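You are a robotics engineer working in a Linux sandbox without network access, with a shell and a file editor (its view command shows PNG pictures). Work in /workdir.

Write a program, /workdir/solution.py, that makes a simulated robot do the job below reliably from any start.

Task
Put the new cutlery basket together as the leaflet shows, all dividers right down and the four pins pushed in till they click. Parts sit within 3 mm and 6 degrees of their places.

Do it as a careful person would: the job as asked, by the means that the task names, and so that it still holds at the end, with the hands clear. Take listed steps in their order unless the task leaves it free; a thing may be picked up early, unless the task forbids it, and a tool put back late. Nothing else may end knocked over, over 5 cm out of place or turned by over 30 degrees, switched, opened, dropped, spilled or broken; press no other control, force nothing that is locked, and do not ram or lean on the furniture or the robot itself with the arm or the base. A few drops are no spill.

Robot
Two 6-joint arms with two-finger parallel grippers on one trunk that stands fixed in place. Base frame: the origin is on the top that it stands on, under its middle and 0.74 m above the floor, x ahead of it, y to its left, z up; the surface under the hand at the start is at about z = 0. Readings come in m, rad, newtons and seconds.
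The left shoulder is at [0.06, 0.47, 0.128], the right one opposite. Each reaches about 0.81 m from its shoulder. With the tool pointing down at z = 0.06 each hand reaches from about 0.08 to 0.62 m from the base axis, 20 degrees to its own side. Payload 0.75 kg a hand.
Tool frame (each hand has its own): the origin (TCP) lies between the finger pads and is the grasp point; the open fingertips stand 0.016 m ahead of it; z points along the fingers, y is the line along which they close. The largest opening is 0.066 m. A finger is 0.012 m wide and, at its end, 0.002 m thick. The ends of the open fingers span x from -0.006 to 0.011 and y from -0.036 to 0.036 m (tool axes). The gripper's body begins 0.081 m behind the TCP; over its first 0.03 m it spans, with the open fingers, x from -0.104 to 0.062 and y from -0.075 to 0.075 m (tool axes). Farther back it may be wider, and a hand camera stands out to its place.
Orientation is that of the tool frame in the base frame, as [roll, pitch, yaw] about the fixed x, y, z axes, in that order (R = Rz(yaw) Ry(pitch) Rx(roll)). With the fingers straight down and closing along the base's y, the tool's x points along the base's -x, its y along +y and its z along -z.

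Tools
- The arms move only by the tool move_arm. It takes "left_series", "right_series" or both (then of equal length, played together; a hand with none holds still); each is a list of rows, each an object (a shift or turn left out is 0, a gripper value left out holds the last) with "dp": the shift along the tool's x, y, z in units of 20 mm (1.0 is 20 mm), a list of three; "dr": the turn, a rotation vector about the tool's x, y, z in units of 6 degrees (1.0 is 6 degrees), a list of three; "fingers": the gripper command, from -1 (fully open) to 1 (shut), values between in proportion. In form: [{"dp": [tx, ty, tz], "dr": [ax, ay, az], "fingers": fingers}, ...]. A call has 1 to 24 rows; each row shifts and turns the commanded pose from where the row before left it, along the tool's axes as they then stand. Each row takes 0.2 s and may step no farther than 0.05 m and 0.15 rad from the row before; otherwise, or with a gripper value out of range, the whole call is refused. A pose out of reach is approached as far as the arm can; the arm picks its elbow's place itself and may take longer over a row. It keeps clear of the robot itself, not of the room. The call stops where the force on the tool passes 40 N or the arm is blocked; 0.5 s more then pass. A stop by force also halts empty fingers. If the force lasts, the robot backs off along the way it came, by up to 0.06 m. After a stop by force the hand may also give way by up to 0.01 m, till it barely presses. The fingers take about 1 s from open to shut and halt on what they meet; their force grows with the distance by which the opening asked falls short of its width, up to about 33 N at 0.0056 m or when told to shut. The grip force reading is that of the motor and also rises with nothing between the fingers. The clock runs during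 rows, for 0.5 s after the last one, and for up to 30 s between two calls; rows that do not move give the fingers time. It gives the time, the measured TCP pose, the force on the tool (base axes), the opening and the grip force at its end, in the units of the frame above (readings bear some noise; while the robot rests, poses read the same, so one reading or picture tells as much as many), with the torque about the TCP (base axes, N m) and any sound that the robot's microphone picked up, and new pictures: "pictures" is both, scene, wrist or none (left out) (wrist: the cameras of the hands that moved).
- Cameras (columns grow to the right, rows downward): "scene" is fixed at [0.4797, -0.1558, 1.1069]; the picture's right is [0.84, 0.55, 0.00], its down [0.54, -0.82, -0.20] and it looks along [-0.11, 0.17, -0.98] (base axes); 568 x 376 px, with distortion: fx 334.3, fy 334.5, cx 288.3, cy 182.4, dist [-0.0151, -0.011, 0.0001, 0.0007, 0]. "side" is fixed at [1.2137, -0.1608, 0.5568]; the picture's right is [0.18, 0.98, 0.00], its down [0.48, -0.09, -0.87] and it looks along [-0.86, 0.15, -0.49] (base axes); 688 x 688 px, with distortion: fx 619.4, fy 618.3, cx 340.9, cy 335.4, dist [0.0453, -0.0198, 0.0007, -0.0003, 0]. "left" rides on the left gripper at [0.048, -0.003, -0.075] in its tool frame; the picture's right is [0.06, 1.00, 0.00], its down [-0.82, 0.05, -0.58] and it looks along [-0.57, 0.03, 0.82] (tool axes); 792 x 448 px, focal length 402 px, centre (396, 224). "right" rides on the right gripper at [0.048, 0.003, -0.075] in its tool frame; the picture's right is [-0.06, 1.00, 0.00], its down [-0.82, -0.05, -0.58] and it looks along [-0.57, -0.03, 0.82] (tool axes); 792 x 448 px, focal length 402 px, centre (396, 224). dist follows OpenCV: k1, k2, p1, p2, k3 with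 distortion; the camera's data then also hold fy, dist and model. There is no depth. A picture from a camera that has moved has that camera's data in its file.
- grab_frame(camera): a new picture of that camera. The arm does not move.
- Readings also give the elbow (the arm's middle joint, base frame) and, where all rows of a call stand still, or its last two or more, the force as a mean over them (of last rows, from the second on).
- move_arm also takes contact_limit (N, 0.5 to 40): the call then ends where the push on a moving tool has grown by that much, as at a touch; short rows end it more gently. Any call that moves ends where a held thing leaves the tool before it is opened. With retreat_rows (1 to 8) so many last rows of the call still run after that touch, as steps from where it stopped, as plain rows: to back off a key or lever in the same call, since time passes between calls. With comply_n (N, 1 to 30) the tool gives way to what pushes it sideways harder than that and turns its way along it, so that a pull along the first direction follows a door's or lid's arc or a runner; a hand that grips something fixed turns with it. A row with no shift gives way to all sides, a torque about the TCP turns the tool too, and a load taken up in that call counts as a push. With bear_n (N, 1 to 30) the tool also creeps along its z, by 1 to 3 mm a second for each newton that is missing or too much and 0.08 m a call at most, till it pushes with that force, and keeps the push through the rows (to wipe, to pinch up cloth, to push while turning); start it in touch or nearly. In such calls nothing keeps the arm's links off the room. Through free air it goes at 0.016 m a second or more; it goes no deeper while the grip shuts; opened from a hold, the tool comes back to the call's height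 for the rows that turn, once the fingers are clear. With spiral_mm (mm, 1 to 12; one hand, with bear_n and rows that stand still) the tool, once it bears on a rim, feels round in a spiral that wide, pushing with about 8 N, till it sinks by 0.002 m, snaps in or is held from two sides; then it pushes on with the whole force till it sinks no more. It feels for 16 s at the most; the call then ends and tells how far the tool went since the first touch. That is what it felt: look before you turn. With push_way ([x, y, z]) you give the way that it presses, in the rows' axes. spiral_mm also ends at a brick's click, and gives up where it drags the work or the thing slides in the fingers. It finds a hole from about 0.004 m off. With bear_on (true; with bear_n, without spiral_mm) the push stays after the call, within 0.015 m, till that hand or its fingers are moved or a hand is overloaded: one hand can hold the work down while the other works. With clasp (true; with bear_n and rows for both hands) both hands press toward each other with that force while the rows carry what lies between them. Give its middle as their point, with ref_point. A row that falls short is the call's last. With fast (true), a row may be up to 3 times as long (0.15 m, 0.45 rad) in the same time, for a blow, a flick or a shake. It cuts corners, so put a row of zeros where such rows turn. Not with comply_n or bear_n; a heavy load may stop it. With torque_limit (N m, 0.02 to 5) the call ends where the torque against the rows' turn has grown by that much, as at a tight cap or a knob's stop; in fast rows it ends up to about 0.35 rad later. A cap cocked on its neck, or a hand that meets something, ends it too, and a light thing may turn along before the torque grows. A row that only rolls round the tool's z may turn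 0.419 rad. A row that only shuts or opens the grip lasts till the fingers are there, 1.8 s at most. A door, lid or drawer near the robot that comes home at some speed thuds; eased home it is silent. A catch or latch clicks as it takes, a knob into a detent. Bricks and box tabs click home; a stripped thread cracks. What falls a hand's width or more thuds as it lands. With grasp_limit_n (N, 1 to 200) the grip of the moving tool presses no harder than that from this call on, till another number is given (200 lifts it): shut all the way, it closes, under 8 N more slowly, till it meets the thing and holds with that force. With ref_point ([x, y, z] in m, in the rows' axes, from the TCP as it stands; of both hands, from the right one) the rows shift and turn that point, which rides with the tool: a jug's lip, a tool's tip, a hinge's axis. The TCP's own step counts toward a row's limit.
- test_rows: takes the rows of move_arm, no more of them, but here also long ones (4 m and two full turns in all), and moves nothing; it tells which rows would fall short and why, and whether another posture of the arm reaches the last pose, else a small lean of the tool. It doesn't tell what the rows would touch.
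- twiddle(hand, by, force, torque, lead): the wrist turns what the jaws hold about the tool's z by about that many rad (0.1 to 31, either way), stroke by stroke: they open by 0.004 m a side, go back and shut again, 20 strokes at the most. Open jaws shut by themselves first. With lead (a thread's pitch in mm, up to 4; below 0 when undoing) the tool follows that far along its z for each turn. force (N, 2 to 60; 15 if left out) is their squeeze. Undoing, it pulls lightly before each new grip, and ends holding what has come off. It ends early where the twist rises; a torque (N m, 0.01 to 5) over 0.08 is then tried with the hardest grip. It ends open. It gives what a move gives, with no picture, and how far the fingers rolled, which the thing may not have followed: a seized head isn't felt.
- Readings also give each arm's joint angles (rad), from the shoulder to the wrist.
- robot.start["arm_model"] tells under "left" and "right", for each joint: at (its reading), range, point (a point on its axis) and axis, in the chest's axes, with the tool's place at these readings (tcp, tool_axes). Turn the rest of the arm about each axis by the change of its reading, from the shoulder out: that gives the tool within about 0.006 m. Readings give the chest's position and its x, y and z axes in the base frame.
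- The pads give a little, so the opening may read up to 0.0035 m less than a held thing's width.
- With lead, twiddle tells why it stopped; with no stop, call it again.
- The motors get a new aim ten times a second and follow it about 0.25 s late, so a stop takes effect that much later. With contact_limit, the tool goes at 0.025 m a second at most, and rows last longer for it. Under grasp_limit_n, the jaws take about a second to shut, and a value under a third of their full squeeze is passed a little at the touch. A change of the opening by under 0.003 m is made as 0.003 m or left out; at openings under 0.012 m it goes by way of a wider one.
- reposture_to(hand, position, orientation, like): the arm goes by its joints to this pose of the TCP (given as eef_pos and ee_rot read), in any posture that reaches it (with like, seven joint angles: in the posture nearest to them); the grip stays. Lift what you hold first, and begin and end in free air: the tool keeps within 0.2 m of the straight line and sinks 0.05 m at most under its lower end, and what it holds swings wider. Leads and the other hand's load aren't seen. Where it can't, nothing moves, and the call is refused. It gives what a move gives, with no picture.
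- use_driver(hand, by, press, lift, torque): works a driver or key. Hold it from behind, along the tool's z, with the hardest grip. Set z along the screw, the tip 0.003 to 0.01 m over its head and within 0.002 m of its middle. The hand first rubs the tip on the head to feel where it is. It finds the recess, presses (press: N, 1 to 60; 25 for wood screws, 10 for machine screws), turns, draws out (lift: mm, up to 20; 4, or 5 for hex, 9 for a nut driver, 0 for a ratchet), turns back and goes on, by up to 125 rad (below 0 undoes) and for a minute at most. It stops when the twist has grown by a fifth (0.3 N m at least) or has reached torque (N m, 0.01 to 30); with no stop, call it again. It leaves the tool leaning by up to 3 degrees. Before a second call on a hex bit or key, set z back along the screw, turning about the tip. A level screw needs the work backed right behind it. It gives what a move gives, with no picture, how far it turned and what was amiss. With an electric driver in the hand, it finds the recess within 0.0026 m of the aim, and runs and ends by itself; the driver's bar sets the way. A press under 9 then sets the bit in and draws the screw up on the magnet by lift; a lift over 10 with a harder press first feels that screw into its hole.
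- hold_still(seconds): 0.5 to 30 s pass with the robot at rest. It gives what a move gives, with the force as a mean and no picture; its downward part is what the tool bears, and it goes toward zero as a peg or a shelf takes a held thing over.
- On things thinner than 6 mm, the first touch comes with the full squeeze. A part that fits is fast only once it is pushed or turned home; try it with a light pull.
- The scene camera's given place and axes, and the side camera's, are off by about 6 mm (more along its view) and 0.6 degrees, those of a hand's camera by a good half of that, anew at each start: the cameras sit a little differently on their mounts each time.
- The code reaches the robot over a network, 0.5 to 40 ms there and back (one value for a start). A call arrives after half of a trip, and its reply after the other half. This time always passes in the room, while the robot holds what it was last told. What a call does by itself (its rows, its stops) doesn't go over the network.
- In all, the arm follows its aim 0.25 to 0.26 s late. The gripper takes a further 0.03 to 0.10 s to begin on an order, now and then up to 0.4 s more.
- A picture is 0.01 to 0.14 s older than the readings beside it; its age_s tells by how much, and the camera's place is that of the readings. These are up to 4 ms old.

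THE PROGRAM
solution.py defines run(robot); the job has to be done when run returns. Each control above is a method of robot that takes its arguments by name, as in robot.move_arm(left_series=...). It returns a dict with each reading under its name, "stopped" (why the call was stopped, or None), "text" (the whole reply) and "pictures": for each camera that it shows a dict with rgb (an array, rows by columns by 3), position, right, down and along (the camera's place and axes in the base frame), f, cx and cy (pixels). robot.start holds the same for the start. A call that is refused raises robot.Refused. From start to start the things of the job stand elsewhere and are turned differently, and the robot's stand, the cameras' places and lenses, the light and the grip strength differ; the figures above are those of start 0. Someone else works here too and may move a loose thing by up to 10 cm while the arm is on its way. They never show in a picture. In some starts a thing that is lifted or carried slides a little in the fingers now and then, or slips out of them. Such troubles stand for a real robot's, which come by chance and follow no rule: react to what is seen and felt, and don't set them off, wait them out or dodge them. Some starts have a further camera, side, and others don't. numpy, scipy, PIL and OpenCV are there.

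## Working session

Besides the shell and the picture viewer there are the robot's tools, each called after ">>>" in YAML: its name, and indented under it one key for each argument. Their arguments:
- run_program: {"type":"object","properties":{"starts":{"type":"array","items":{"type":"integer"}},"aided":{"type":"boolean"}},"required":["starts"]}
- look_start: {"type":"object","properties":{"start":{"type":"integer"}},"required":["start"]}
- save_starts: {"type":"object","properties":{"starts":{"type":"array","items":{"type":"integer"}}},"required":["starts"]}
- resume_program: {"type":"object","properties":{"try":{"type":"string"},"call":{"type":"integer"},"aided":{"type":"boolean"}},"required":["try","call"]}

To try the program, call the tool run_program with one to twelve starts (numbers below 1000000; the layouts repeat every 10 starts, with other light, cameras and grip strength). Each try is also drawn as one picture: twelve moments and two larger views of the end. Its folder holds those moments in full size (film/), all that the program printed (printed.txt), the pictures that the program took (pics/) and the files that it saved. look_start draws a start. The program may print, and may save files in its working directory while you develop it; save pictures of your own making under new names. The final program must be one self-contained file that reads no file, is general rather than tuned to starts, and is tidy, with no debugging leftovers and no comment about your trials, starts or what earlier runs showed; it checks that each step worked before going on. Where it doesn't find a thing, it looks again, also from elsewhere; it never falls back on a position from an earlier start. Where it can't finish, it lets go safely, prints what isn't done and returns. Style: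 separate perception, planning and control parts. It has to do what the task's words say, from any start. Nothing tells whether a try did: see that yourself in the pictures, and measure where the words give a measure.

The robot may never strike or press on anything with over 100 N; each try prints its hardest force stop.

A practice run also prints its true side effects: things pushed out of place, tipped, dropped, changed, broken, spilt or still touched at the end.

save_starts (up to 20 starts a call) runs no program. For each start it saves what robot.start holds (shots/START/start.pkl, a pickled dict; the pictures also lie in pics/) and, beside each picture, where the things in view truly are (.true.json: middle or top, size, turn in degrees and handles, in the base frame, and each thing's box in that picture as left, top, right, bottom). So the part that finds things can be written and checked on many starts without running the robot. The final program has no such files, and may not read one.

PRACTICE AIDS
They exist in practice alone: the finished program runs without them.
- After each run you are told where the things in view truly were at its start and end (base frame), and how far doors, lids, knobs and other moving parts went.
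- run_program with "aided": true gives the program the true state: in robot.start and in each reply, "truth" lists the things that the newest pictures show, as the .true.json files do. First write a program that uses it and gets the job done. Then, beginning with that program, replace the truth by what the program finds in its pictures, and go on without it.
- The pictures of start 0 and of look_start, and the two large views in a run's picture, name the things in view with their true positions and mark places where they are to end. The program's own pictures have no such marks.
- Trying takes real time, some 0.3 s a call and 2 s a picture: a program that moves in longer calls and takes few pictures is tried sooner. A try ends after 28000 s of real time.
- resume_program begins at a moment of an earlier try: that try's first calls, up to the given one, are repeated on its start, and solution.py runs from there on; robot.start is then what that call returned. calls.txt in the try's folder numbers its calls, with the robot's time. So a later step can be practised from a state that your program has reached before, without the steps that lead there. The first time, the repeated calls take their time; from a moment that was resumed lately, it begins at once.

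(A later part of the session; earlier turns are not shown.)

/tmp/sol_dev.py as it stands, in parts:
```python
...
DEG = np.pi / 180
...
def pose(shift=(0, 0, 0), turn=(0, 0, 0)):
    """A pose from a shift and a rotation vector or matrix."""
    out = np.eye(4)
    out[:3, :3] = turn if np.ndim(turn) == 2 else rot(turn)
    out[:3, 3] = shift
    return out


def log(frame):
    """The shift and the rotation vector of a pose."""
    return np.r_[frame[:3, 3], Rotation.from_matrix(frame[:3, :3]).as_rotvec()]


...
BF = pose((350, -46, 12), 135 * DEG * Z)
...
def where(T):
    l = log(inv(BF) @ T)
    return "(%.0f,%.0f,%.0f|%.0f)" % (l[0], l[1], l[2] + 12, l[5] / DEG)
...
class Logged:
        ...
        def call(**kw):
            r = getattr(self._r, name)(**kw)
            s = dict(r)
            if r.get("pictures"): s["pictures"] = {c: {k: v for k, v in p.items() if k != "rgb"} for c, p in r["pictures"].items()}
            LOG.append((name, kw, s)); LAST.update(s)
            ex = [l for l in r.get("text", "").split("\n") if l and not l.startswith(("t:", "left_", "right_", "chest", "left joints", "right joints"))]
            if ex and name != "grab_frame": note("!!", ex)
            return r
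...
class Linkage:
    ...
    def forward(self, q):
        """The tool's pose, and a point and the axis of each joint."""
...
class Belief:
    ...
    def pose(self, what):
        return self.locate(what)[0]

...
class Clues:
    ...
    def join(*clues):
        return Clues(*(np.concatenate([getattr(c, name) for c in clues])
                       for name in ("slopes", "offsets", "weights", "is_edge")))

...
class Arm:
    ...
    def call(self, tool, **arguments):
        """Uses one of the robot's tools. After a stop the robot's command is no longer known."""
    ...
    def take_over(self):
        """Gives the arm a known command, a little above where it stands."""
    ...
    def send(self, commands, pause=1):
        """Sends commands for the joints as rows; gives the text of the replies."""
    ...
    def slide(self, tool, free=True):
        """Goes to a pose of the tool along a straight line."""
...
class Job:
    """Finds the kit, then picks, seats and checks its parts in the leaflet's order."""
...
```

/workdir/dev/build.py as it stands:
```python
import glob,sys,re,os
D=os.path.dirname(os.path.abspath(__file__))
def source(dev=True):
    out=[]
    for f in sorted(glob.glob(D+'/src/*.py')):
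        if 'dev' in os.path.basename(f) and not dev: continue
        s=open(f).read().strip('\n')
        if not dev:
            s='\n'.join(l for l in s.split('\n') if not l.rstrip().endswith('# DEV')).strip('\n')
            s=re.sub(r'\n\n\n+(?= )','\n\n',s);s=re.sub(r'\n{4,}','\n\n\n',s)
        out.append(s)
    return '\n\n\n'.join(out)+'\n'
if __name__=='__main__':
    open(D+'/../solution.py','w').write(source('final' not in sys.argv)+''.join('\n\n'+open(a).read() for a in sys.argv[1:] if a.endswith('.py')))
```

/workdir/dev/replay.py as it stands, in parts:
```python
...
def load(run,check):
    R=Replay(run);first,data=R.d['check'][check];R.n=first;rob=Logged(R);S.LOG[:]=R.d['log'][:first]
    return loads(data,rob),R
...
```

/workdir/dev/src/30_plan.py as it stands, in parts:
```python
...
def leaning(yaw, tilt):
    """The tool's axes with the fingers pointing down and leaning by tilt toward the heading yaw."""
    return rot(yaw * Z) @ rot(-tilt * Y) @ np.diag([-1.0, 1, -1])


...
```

```bash
cd /workdir/dev && cat > servo.py <<'EOF'
import sys,pickle,numpy as np
np.set_printoptions(precision=1,suppress=True,linewidth=200)
R=[]
for run in sys.argv[1:]:
    d=pickle.load(open(f'/workdir/runs/{run}/log.pkl','rb'));prev={}
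    for h,free,q0,q1,cmd,way,centre,band,miss in d['servo']:
        pw,pc=prev.get(h,(np.zeros(6),cmd))
        if free:
            for j in range(6): R.append((j,h=='left',way[j],pw[j],(q1-q0+miss)[j]*1e3,(q1-q0)[j]*1e3,(cmd-pc)[j]*1e3,band[j]*1e3,miss[j]*1e3))
        prev[h]=np.where(way,way,pw),cmd
R=np.array(R)
for j in range(6):
    A=R[R[:,0]==j];want=np.abs(A[:,4]);over=-A[:,8]*A[:,2];out=[]
    idle=A[:,2]==0;out.append('idle n%d rms%.1f'%(idle.sum(),np.sqrt((A[idle,5]**2).mean())))
    for nm,m in (('same<5',(want<5)&(A[:,2]==A[:,3])),('rev<5',(want<5)&(A[:,2]==-A[:,3])),('same<15',(want>=5)&(want<15)&(A[:,2]==A[:,3])),('rev<15',(want>=5)&(want<15)&(A[:,2]==-A[:,3])),('<150',(want>=15)&(want<150)),('big',want>=150)):
        m=m&~idle
        if m.sum(): out.append('%s n%d %+.1f±%.1f st%d%%'%(nm,m.sum(),over[m].mean(),over[m].std(),100*(np.abs(A[m,5])<.5).mean()))
    print(j,'band %.1f'%A[:,7].mean(),' | '.join(out))
EOF
python3 servo.py 007_start3 008_start2; cat > /tmp/a.py <<'EOF'
import pickle,numpy as np
np.set_printoptions(precision=1,suppress=True,linewidth=200)
d=pickle.load(open(f'/workdir/runs/008_start2/log.pkl','rb'))['servo']
k=[i for i,e in enumerate(d) if e[0]=='right']
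pc=None
for i in k[-42:-24]:
    h,free,q0,q1,cmd,way,centre,band,miss=d[i]
    if pc is not None: print(int(free),'want',(q1-q0+miss)*1e3*np.abs(way),'got',(q1-q0)*1e3,'dcmd',(cmd-pc)*1e3,'lead',(cmd-q1)*1e3)
    pc=cmd
EOF
python3 /tmp/a.py
```

```text
0 band 4.3 idle n98 rms0.8 | same<5 n7 -0.9±2.1 st0% | rev<5 n7 -0.8±1.7 st14% | same<15 n3 -1.8±1.1 st0% | rev<15 n6 -2.2±1.7 st0% | <150 n8 -1.2±2.2 st0% | big n53 +0.8±3.7 st0%
1 band 13.2 idle n54 rms1.8 | same<5 n16 -0.9±2.6 st31% | rev<5 n11 -0.1±3.1 st18% | same<15 n9 -6.1±2.1 st22% | rev<15 n8 +0.2±3.5 st0% | <150 n36 -2.1±7.1 st2% | big n48 +0.3±6.1 st0%
2 band 8.3 idle n74 rms2.6 | same<5 n1 -0.8±0.0 st0% | rev<5 n5 +4.0±2.0 st0% | same<15 n8 +1.6±4.7 st12% | rev<15 n8 -0.4±4.1 st12% | <150 n43 -0.2±7.3 st0% | big n43 +0.4±5.6 st0%
3 band 2.8 idle n35 rms2.3 | same<5 n23 +0.6±2.9 st8% | rev<5 n31 +1.1±2.6 st3% | same<15 n15 -0.7±5.6 st13% | rev<15 n20 +0.3±4.7 st0% | <150 n30 +1.1±4.4 st0% | big n25 -2.8±2.8 st0%
4 band 2.4 idle n37 rms3.8 | same<5 n16 +1.0±3.3 st12% | rev<5 n17 +1.4±4.7 st17% | same<15 n8 +1.5±5.2 st12% | rev<15 n18 -0.1±4.2 st0% | <150 n44 +1.6±3.8 st0% | big n42 -0.5±4.3 st0%
5 band 5.3 idle n20 rms4.0 | same<5 n30 -0.0±3.1 st13% | rev<5 n28 -0.1±4.3 st17% | same<15 n15 +1.0±5.5 st13% | rev<15 n23 -0.8±5.2 st0% | <150 n15 +3.3±4.7 st0% | big n51 -0.9±4.9 st0%
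1 want [ 0.   0.  -0.   0.   9.4  2.2] got [ 0.8  0.3 -0.3 -2.2 -2.4  1.9] dcmd [ 0.   0.   0.   0.  14.   1.2] lead [  5.6 -17.2  -3.7  -7.4   3.4   9. ]
1 want [ 0.  -0.   0.   0.  12.8  2.1] got [-0.3  1.2 -3.1 -0.2 17.2 -0.4] dcmd [0.  0.  0.  0.  4.1 2. ] lead [  5.9 -18.4  -0.6  -7.2  -9.7  11.4]
0 want [   0.   -37.8 -133.7   -6.6  172.3   14.7] got [   1.   -33.7 -130.7  -12.6  165.9   18.4] dcmd [   0.   -57.5 -145.6  -12.9  174.    24.1] lead [  4.8 -42.7 -14.6  -3.9  -1.5   6.7]
1 want [-673.6 -717.6  993.9 -148.8 -270.9  419.4] got [-676.6 -721.9  996.2 -149.6 -273.   417.7] dcmd [-682.5 -702.3 1013.8 -154.9 -281.6  423. ] lead [ -1.1 -23.2   3.1  -9.2 -10.1  12. ]
1 want [ -4.6  41.8  21.   15.7 -47.8 -13.3] got [ -0.9  48.9  20.3  12.2 -50.6  -3.8] dcmd [ -7.1  60.8  27.   22.3 -50.  -23.8] lead [-5.9 -8.4  5.4  1.4 -8.  -9.2]
1 want [ 0.  -6.5 -0.  -5.4  4.2  6.9] got [-0.2 -5.1 -0.5 -6.4  7.8  8.3] dcmd [  0.4 -25.1  -0.  -15.3   6.3  25.1] lead [ -5.3 -28.5   5.8  -7.5  -9.5   7.6]
1 want [ 0.  -0.  -0.   0.  -3.2 14.2] got [ -1.7  -3.6   5.4  -0.5 -10.8  12.2] dcmd [ 0.  -0.  -0.   0.  -3.9 14.7] lead [ -3.6 -24.9   0.4  -7.   -2.6  10. ]
1 want [ 0.   0.   0.   4.5  0.  -6.4] got [-1.1  0.4 -0.4  9.2  2.4 -3.4] dcmd [  0.    0.    0.   11.4  -2.4 -20. ] lead [ -2.5 -25.2   0.8  -4.8  -7.5  -6.6]
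1 want [  0.   -0.   -0.    0.   -2.3 -25.7] got [  0.2  -2.8   2.7   0.1  -6.5 -30. ] dcmd [  0.   -0.   -0.    0.   -2.2 -24.5] lead [ -2.7 -22.5  -1.9  -4.9  -3.1  -1. ]
1 want [ 0.  -0.  -0.  -0.   3.3 14.1] got [ 0.6 -0.5  0.9 -0.3 -0.2 14.9] dcmd [ 0.   0.   0.  -0.   2.6 24.1] lead [ -3.3 -22.   -2.8  -4.7  -0.4   8.2]
1 want [ 0.  -0.  -0.  -0.   2.2 -7.1] got [-0.1 -0.   1.6 -6.7 -0.5 -1.2] dcmd [  0.    0.    0.   -0.    0.5 -18.6] lead [ -3.2 -22.   -4.4   2.    0.5  -9.2]
1 want [ 0.  -0.  -0.   6.5 -0.  -6.7] got [-0.3 -0.5  1.   0.1 -0.5 -0.2] dcmd [ 0.   0.   0.   2.  -0.8 -3.7] lead [ -2.9 -21.5  -5.4   3.9   0.3 -12.7]
1 want [ 0.  -0.   0.   6.3 -0.   0. ] got [ 0.1  0.   0.1  8.9  0.4 -4. ] dcmd [ 0.   0.   0.   3.2 -0.5  0.8] lead [ -3.  -21.5  -5.5  -1.8  -0.6  -7.8]
1 want [  0.   -3.1  -0.    0.   -0.  -21.5] got [  0.4  -7.2   0.2   0.7   1.4 -24. ] dcmd [  0.   -9.1  -0.   -0.   -0.  -23.4] lead [ -3.4 -23.5  -5.7  -2.5  -2.1  -7.3]
1 want [ 0.   6.5  0.  -2.7 -3.5  5.5] got [ 0.2  9.3 -0.5 -4.  -5.2  6.3] dcmd [ 0.  25.6  0.  -8.4 -5.7 19.6] lead [-3.7 -7.1 -5.2 -6.8 -2.6  6. ]
1 want [-0.  -0.   0.  -0.   1.7  7.7] got [-0.8  0.5  1.1 -4.6  2.3 14.6] dcmd [ 0.   0.   0.  -0.   3.9  8. ] lead [-2.8 -7.7 -6.4 -2.3 -1.  -0.6]
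1 want [-0.  -6.5 -0.   5.6 -0.   2.7] got [-0.  -4.9 -0.6  4.   4.9  0.7] dcmd [  0.  -24.8  -0.    7.7  -0.    6.2] lead [ -2.8 -27.6  -5.8   1.4  -5.9   4.9]
```

```bash
cd /workdir && cat > /tmp/x.py <<'EOF'
def run(robot):
    job=Job(robot);a=job.arms['left'];b=job.belief;a.take_over()
    a.slide(BF@pose((135,-105,190),leaning(170*DEG,15*DEG)))
    out=[]
    def rep(c):
        T=a.link.forward(c)[0]
        a.call(robot.reposture_to,hand='left',position=(T[:3,3]/1000).tolist(),orientation=Rotation.from_matrix(T[:3,:3]).as_euler('xyz').tolist(),like=np.insert(c,2,0).tolist());a.command=c
    for name,f in (('rows',lambda c:a.send([c])),('rep',rep)):
        for j,st in ((4,3),(3,3),(1,5)):
            c0=a.command.copy();q0=b.q['left'].copy();Q=[]
            for k in [1,2,3,4,5,6,7,8,7,6,5,4,3,2,1,0]:
                f(c0+np.eye(6)[j]*k*st*1e-3);Q.append((b.q['left']-q0)*1e3)
            Q=np.array(Q);print(name,j,Q[:,j].round().astype(int),'idle step rms',np.sqrt((np.diff(Q,axis=0)**2).mean(0)))
EOF
python3 dev/build.py /tmp/x.py
```

```text
(no output)
```

>>> run_program:
  starts: [2]

```text
start 2: the program ran to its end; ended at 85 s after 99 calls; force stops 0; side effects: none; picture: runs/010_start2/film.png
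truly, at the start (base frame, m): long divider middle [0.506, -0.159, 0.037], turned -135.0 degrees; long divider middle [0.535, -0.189, 0.037], turned -135.0 degrees; long divider middle [0.565, -0.219, 0.037], turned -135.0 degrees; short divider middle [0.595, -0.248, 0.037], turned -135.0 degrees; short divider middle [0.624, -0.278, 0.037], turned -135.0 degrees; short divider middle [0.654, -0.308, 0.037], turned -135.0 degrees; basket rim middle [0.161, 0.186, 0.022], turned -135.0 degrees; corner post middle [0.221, 0.193, 0.037], turned 135.0 degrees; corner post middle [0.154, 0.126, 0.037], turned 135.0 degrees; corner post middle [0.167, 0.246, 0.037], turned 135.0 degrees; corner post middle [0.1, 0.179, 0.037], turned 135.0 degrees; locking pin middle [0.53, 0.007, 0.056], turned 135.0 degrees; locking pin middle [0.488, 0.049, 0.056], turned 135.0 degrees; locking pin middle [0.445, 0.092, 0.056], turned 135.0 degrees; locking pin middle [0.403, 0.134, 0.056], turned 135.0 degrees; cutlery basket leaflet middle [0.197, -0.266, 0.133], turned 139.0 degrees
truly, at the end (base frame, m): long divider middle [0.506, -0.159, 0.037], turned -135.0 degrees; long divider middle [0.535, -0.189, 0.037], turned -135.0 degrees; long divider middle [0.565, -0.219, 0.037], turned -135.0 degrees; short divider middle [0.595, -0.248, 0.037], turned -135.0 degrees; short divider middle [0.624, -0.278, 0.037], turned -135.0 degrees; short divider middle [0.654, -0.308, 0.037], turned -135.0 degrees; basket rim middle [0.161, 0.186, 0.022], turned -135.0 degrees; corner post middle [0.221, 0.193, 0.037], turned 135.0 degrees; corner post middle [0.154, 0.126, 0.037], turned 135.0 degrees; corner post middle [0.167, 0.246, 0.037], turned 135.0 degrees; corner post middle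 [0.1, 0.179, 0.037], turned 135.0 degrees; locking pin middle [0.53, 0.007, 0.056], turned 135.0 degrees; locking pin middle [0.488, 0.049, 0.056], turned 135.0 degrees; locking pin middle [0.445, 0.092, 0.056], turned 135.0 degrees; locking pin middle [0.403, 0.134, 0.056], turned 135.0 degrees; basket bottom middle [0.35, -0.046, 0.042], turned 135.0 degrees
rows 4 [ 1 -1  1  2  4  4  7 17 18 15 12  8  8  4  1 -2] idle step rms [0.8 0.7 1.4 0.7 3.6 1.6]
rows 3 [ 0  0  7  7 16 16 16 22 22 14 14 14  8  8  8 -1] idle step rms [0.7 0.5 0.8 4.8 2.8 0.8]
rows 1 [ 0  1  6  7 14 18 21 26 26 26 27 26 22 21 15 11] idle step rms [0.4 3.6 0.8 0.7 2.7 0.7]
rep 4 [-1 -2  3  3  4  9 14 14 14 15 15  5  5  3  3 -6] idle step rms [0.3 1.  0.7 0.9 4.4 0.7]
rep 3 [ 0  0  9  9 15 16 16 22 22 22 16 13 13  7  7  2] idle step rms [0.4 0.6 0.8 4.3 2.9 1. ]
rep 1 [-1  0  0  5 12 17 20 25 26 26 25 26 20 20 13  8] idle step rms [0.6 4.  1.2 0.8 3.6 1.1]
```

```bash
cd /workdir; ls dev dev/src runs; wc -l dev/src/*.py
```

```text
dev:
b1.py
b2.py
b3.py
b4.py
b5.py
base0.py
base1.py
build.py
e2.py
e3.py
e4.py
geo.py
kin0.py
lib.py
replay.py
servo.py
src
t1.py
t2.py
t3.py

dev/src:
00_head.py
05_dev.py
10_models.py
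20_belief.py
22_view.py
24_tracker.py
26_search.py
30_plan.py
40_control.py
50_job.py

runs:
002_start1
003_start1
004_start1
005_start9
006_start3
007_start3
008_start2
009_start2
010_start2
   80 dev/src/00_head.py
   64 dev/src/05_dev.py
  163 dev/src/10_models.py
  193 dev/src/20_belief.py
  287 dev/src/22_view.py
  105 dev/src/24_tracker.py
  134 dev/src/26_search.py
  298 dev/src/30_plan.py
  118 dev/src/40_control.py
  319 dev/src/50_job.py
 1761 total
```

```bash
cd /workdir; cat dev/src/00_head.py dev/src/05_dev.py dev/src/10_models.py; cat dev/build.py
```

```text
"""Puts the cutlery basket together: long dividers, short dividers, corner posts, rim, locking pins.

Lengths are in mm and angles in rad; poses are 4 x 4 matrices in the robot's base frame.
The file has five parts: models, perception, planning, control and the job itself.
"""
import collections
import itertools

import cv2
import numpy as np
from scipy.spatial import cKDTree
from scipy.spatial.distance import cdist
from scipy.spatial.transform import Rotation

HANDS = ("left", "right")
OTHER = {"left": "right", "right": "left"}
DEG = np.pi / 180
X, Y, Z = np.eye(3)


class Trouble(Exception):
    """A step could not be done."""


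def rot(turn):
    return cv2.Rodrigues(np.asarray(turn, float))[0]


def pose(shift=(0, 0, 0), turn=(0, 0, 0)):
    """A pose from a shift and a rotation vector or matrix."""
    out = np.eye(4)
    out[:3, :3] = turn if np.ndim(turn) == 2 else rot(turn)
    out[:3, 3] = shift
    return out


def log(frame):
    """The shift and the rotation vector of a pose."""
    return np.r_[frame[:3, 3], Rotation.from_matrix(frame[:3, :3]).as_rotvec()]


def inv(frame):
    return pose(-frame[:3, 3] @ frame[:3, :3], frame[:3, :3].T)


def carry(frame, points):
    return np.asarray(points, float) @ frame[:3, :3].T + frame[:3, 3]


def raised(frame, height):
    return pose(height * Z) @ frame


def adjoint(frame):
    """Maps a small motion (shift, turn) in a frame's own axes to its parent's."""
    out = np.zeros((6, 6))
    out[:3, :3] = out[3:, 3:] = frame[:3, :3]
    out[:3, 3:] = np.cross(frame[:3, 3], frame[:3, :3].T).T
    return out


def spread(shift, turn):
    """Standard deviations along (mm) and about (degrees) three axes."""
    return np.r_[np.broadcast_to(shift, 3), np.broadcast_to(turn, 3) * DEG]


def unit(vectors):
    return vectors / (np.linalg.norm(vectors, axis=-1, keepdims=True) + 1e-12)


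def ramp(values, zero, one):
    return np.clip((values - zero) / (one - zero), 0, 1)


def heading(vector):
    return np.arctan2(vector[1], vector[0])


def wrap(angle):
    return (angle + np.pi) % (2 * np.pi) - np.pi
import pickle, os, sys, time, traceback, io
np.set_printoptions(precision=1, suppress=True, linewidth=200)
BF = pose((350, -46, 12), 135 * DEG * Z)
NOTES, SERVO, LAST, LOG = [], [], {}, []
RESUME = STOP = None
HOOK = {}
T0 = time.time()
def note(*words):
    NOTES.append("%d " % len(LOG) + " ".join(str(w) for w in words))
    if os.environ.get("LOUD"): print(NOTES[-1])
def where(T):
    l = log(inv(BF) @ T)
    return "(%.0f,%.0f,%.0f|%.0f)" % (l[0], l[1], l[2] + 12, l[5] / DEG)
def seen(job, views, part, found):
    note("   see", "".join(v.hand[0] for v in views), part.shape.name[:2], [round(float(s), 2) for s in found[part]], " ".join(p.shape.name[:2] + "".join(str(min(9, int(s * 10))) for s in f) for p, f in found.items() if f and p is not part))
    if "seen" in HOOK: HOOK["seen"](job, views, part, found)
class Logged:
    def __init__(self, robot):
        self._r, self.start, self.Refused = robot, robot.start, robot.Refused
    def __getattr__(self, name):
        def call(**kw):
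            r = getattr(self._r, name)(**kw)
            s = dict(r)
            if r.get("pictures"): s["pictures"] = {c: {k: v for k, v in p.items() if k != "rgb"} for c, p in r["pictures"].items()}
            LOG.append((name, kw, s)); LAST.update(s)
            ex = [l for l in r.get("text", "").split("\n") if l and not l.startswith(("t:", "left_", "right_", "chest", "left joints", "right joints"))]
            if ex and name != "grab_frame": note("!!", ex)
            return r
        return call
def dumps(job):
    G = globals()
    names = {id(v): k for k, v in G.items() if isinstance(v, Shape) or (isinstance(v, type) and v.__module__ == Part.__module__)}
    names.update({id(h): "STEPS[%d]" % k for k, h in enumerate(STEPS)}); names[id(job.robot)] = "robot"
    class P(pickle.Pickler):
        def persistent_id(self, o): return names.get(id(o))
    f = io.BytesIO(); P(f).dump(job); return f.getvalue()
def loads(data, robot):
    class U(pickle.Unpickler):
        def persistent_load(self, n): return robot if n == "robot" else eval(n, globals())
    return U(io.BytesIO(data)).load()
CHECK = {}
class Stop(BaseException): pass
def checkpoint(job, handling):
    n = len(LOG) + (RESUME[1] if RESUME else 0)
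    CHECK[n] = (len(LOG), dumps(job)); note("CHECKPOINT", n, "%.0fs" % (time.time() - T0))
    if STOP and STOP(job, handling): raise Stop()
def dev_run(robot):
    robot = Logged(robot)
    start = dict(robot.start); job = None
    try:
        if RESUME:
            job = loads(pickle.load(open("/workdir/runs/%s/log.pkl" % RESUME[0], "rb"))["check"][RESUME[1]][1], robot)
        else:
            job = Job(robot)
        job.work()
    except Stop:
        note("stop")
    except BaseException:
        note(traceback.format_exc()[-1200:])
    if not os.environ.get("REPLAY"):
        pickle.dump(dict(start=start, log=LOG, servo=SERVO, check=CHECK, resume=RESUME), open("log.pkl", "wb"))
        open("notes.txt", "w").write("\n".join(NOTES) + "\n")
        print(NOTES[-1][-600:], "\n%d calls %d pictures %.0f s" % (len(LOG), sum(n == "grab_frame" for n, _, _ in LOG), time.time() - T0))
    return job
# ======================================================================================
# Models: the parts of the kit and the robot's arms
# ======================================================================================

def box(x, y, z):
    """A solid from three (low, high) spans: middle, half sizes and a flag for round."""
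    spans = np.array([x, y, z], float)
    return np.r_[spans.mean(1), np.ptp(spans, axis=1) / 2, 0]


def cylinder(x, y, radius, z):
    return np.array([x, y, np.mean(z), radius, radius, np.ptp(z) / 2, 1])


def distances(local, solids):
    """Signed distances of points (solid, point, xyz), each in its solid's own frame."""
    half, is_round = solids[:, None, 3:6], solids[:, None, 6] > 0
    over = np.abs(local) - half
    over[..., 0] = np.where(is_round, np.hypot(local[..., 0], local[..., 1]) - half[..., 0], over[..., 0])
    over[..., 1] = np.where(is_round, -1e3, over[..., 1])
    return np.linalg.norm(np.maximum(over, 0), axis=-1) + np.minimum(over.max(-1), 0)


class Shape:
    """A rigid thing made of boxes and upright cylinders, with sample points along its edges."""

    def __init__(self, name, colour, solids, spacing):
        self.name, self.colour, self.solids = name, colour, np.array(solids)
        self.half = (np.abs(self.solids[:, :3]) + self.solids[:, 3:6]).max(0)
        self.is_round = bool(self.solids[:, 6].all())
        samples = np.concatenate([self._edge_samples(solid, spacing) for solid in self.solids])
        for face in (2, 3):
            beside = samples[:, 0] + 0.3 * samples[:, face]
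            samples = samples[distances(beside - self.solids[:, None, :3], self.solids).min(0) > 0.1]
        self.points, self.tangents, self.face_a, self.face_b = samples.transpose(1, 0, 2)

    @staticmethod
    def _edge_samples(solid, spacing):
        """Rows of point, tangent and the normals of the two faces that meet there."""
        if solid[6]:
            angles = np.arange(40) * np.pi / 20
            corners = np.c_[np.cos(angles), np.sin(angles), 0 * angles] * solid[3] * 1.001
        else:
            corners = np.array([[1, 1, 0], [-1, 1, 0], [-1, -1, 0], [1, -1, 0]]) * solid[3:6]
        sides = np.roll(corners, -1, axis=0) - corners
        normals = unit(np.cross(sides, Z))
        up = solid[5] * Z
        rows = []
        for k, corner in enumerate(corners + solid[:3]):
            for start, span, face_a, face_b in ((corner + up, sides[k], Z, normals[k]),
                                                (corner - up, sides[k], -Z, normals[k]),
                                                (corner - up, 2 * up, normals[k - 1], normals[k])):
                count = max(1, round(np.linalg.norm(span) / (spacing if face_a[2] else min(spacing, 2.5))))
                rows += [(start + span * (i + 0.5) / count, unit(span), face_a, face_b) for i in range(count)]
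        return np.array(rows)


def divider(name, colour, half_length, cuts, cut_side):
    """A plate 4 mm thick and 50 mm high with half-height cuts in its upper (1) or lower (-1) edge."""
    ends = [-half_length, *[cut + side for cut in cuts for side in (-2.5, 2.5)], half_length]
    teeth = [box(ends[i:i + 2], (-2, 2), (0, 25 * cut_side)) for i in range(0, len(ends), 2)]
    return Shape(name, colour, [box((-half_length, half_length), (-2, 2), (0, -25 * cut_side)), *teeth], 4)


def frame_solids(thickness, radius, z, lift=0):
    """Four straight sides joined by four round corners, as the basket and its rim have."""
    x, y, t = *CORNERS[0], thickness / 2
    return ([box((-x, x), (s * y - t, s * y + t), (z[0] + lift, z[1])) for s in (-1, 1)]
            + [box((s * x - t, s * x + t), (-y, y), (z[0] + lift, z[1])) for s in (-1, 1)]
            + [cylinder(*corner, radius, z) for corner in CORNERS])


# The basket's own frame lies under its middle, with x along its long sides.
CORNERS = np.array([(135, 105), (-135, 105), (-135, -105), (135, -105)], float)
LONG_SLOTS, SHORT_SLOTS = (-51.5, 0, 51.5), (-66.5, 0, 66.5)
BOARD_TOP, FLOOR_TOP, WALL_TOP = 12, 5, 60
HOLE_PITCH = np.array([11.9, 11.85])
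FLOOR_HOLES = np.array([(*(HOLE_PITCH * (i, j + 0.5)), FLOOR_TOP) for i in range(-10, 11) for j in range(-8, 8)])

BASKET = Shape("basket", "grey", frame_solids(4, 13.4, (0, WALL_TOP))
               + [box((-135, 135), (-105, 105), (0, FLOOR_TOP))], 4)
LONG = divider("long divider", "blue", 132, SHORT_SLOTS, 1)
SHORT = divider("short divider", "yellow", 102, LONG_SLOTS, -1)
POST = Shape("post", "grey", [cylinder(0, 0, 9, (-25, 25))], 1.5)
RIM = Shape("rim", "green", frame_solids(6, 13.5, (-10, 10), 2), 5)
PIN = Shape("pin", "red", [cylinder(0, 0, 8.4, (42.3, 44)), cylinder(0, 0, 10, (32, 42.3)),
                           cylinder(0, 0, 3.8, (-44, 32))], 1.5)

# Things to keep clear of. The leaflet leans back from its lower edge, which lies along its x.
LEAFLET = Shape("leaflet", "grey", [box((-210, 210), (-2, 2), (0, 305))], 100)
LEAFLET_LEAN = pose(turn=-29.5 * DEG * X)
TRUNK = Shape("trunk", "grey", [cylinder(0, 0, 24, (0, 1000)), cylinder(0, 0, 50, (0, 110))], 1000)
PIN_HOLDER = Shape("holder", "wood", [cylinder(0, 0, 21, (-44, -12))], 100)


class Linkage:
    """The six joints of one arm: waist, shoulder, elbow, forearm roll, wrist pitch, wrist roll."""
    JOINTS = [0, 1, 3, 4, 5, 6]
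    CRANK, UPPER, FORE, HAND = 59.6, 300, 300, 199.8

    def __init__(self, start, hand):
        model = start["arm_model"][hand]
        self.sense = np.sign(model["axis"][0][2])
        self.shoulder = 1000 * (np.array(start["chest position"]) + model["point"][1])
        self.limits = np.array(model["range"])[self.JOINTS]
        self.axes = [self.sense * Z, Y, Y, self.sense * Z, Y, self.sense * Z]
        self.links = np.array([0 * Z, (self.CRANK, 0, self.UPPER), 0 * Z, self.FORE * Z, 0 * Z, self.HAND * Z])

    def forward(self, q):
        """The tool's pose, and a point and the axis of each joint."""
        turn, place, points, axes = np.eye(3), self.shoulder, [], []
        for angle, axis, link in zip(q, self.axes, self.links):
            points.append(place)
            axes.append(turn @ axis)
            turn = turn @ rot(angle * axis)
            place = place + turn @ link
        return pose(place, turn), np.array(points), np.array(axes)

    def jacobian(self, q, about):
        """How each joint shifts and turns a point that rides with the tool."""
        _, points, axes = self.forward(q)
        return np.vstack([np.cross(axes, about - points).T, axes.T])

    def inverse(self, tool):
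        """The joint angles for a pose of the tool, elbow up, or None if it is out of reach."""
        wrist = tool[:3, 3] - self.HAND * tool[:3, 2] - self.shoulder
        upper, crank = np.hypot(self.CRANK, self.UPPER), np.arctan2(self.CRANK, self.UPPER)
        cosine = (wrist @ wrist - upper ** 2 - self.FORE ** 2) / (2 * upper * self.FORE)
        if abs(cosine) >= 1:
            return None
        bend, waist = np.arccos(cosine), heading(wrist)
        shoulder = (np.arctan2(np.hypot(*wrist[:2]), wrist[2]) - crank
                    - np.arctan2(self.FORE * np.sin(bend), upper + self.FORE * cosine))
        rest = (rot(waist * Z) @ rot((shoulder + bend + crank) * Y)).T @ tool[:3, :3]
        roll, pitch, spin = heading(rest[:2, 2]), np.arccos(np.clip(rest[2, 2], -1, 1)), heading(rest[2] * (-1, 1, 0))
        return np.array([waist * self.sense, shoulder, bend + crank, roll * self.sense, pitch, spin * self.sense])

    def weight_torques(self, q):
        """The torque (N m) that the arm's own weight puts on each joint."""
        tool, points, axes = self.forward(q)
        torques = np.zeros(6)
        for middle, mass, joints in (((points[1] + points[2]) / 2, 0.8, 2), ((points[2] + points[4]) / 2, 0.7, 3),
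                                     (0.6 * points[4] + 0.4 * tool[:3, 3], 0.9, 6)):
            lever = (middle - points[:joints]) / 1000
            torques[:joints] += 9.81 * mass * (lever[:, 0] * axes[:joints, 1] - lever[:, 1] * axes[:joints, 0])
        return torques


FINGERTIP = 16


def block(x, y, z):
    return np.array(list(itertools.product(x, y, z)), float)


def finger_hulls(gap):
    """Corner points of the convex pieces of both fingers, in the tool's frame."""
    blade = np.vstack([block((-4.5, 6), (-0.3, 2), [17.5]), block((-20, 26), (-0.3, 43), [-81])])
    root = block((-25, 31), (5, 50), (-81, -51))
    return [(piece + Y * gap / 2) * (1, side, 1) for side in (-1, 1) for piece in (blade, root)]


GRIPPER_HULLS = [block((-30, 30), (-78, 78), (-78, -125)), block((-104, 62), (-28, 28), (-72, -135))]
import glob,sys,re,os
D=os.path.dirname(os.path.abspath(__file__))
def source(dev=True):
    out=[]
    for f in sorted(glob.glob(D+'/src/*.py')):
        if 'dev' in os.path.basename(f) and not dev: continue
        s=open(f).read().strip('\n')
        if not dev:
            s='\n'.join(l for l in s.split('\n') if not l.rstrip().endswith('# DEV')).strip('\n')
            s=re.sub(r'\n\n\n+(?= )','\n\n',s);s=re.sub(r'\n{4,}','\n\n\n',s)
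        out.append(s)
    return '\n\n\n'.join(out)+'\n'
if __name__=='__main__':
    open(D+'/../solution.py','w').write(source('final' not in sys.argv)+''.join('\n\n'+open(a).read() for a in sys.argv[1:] if a.endswith('.py')))
```

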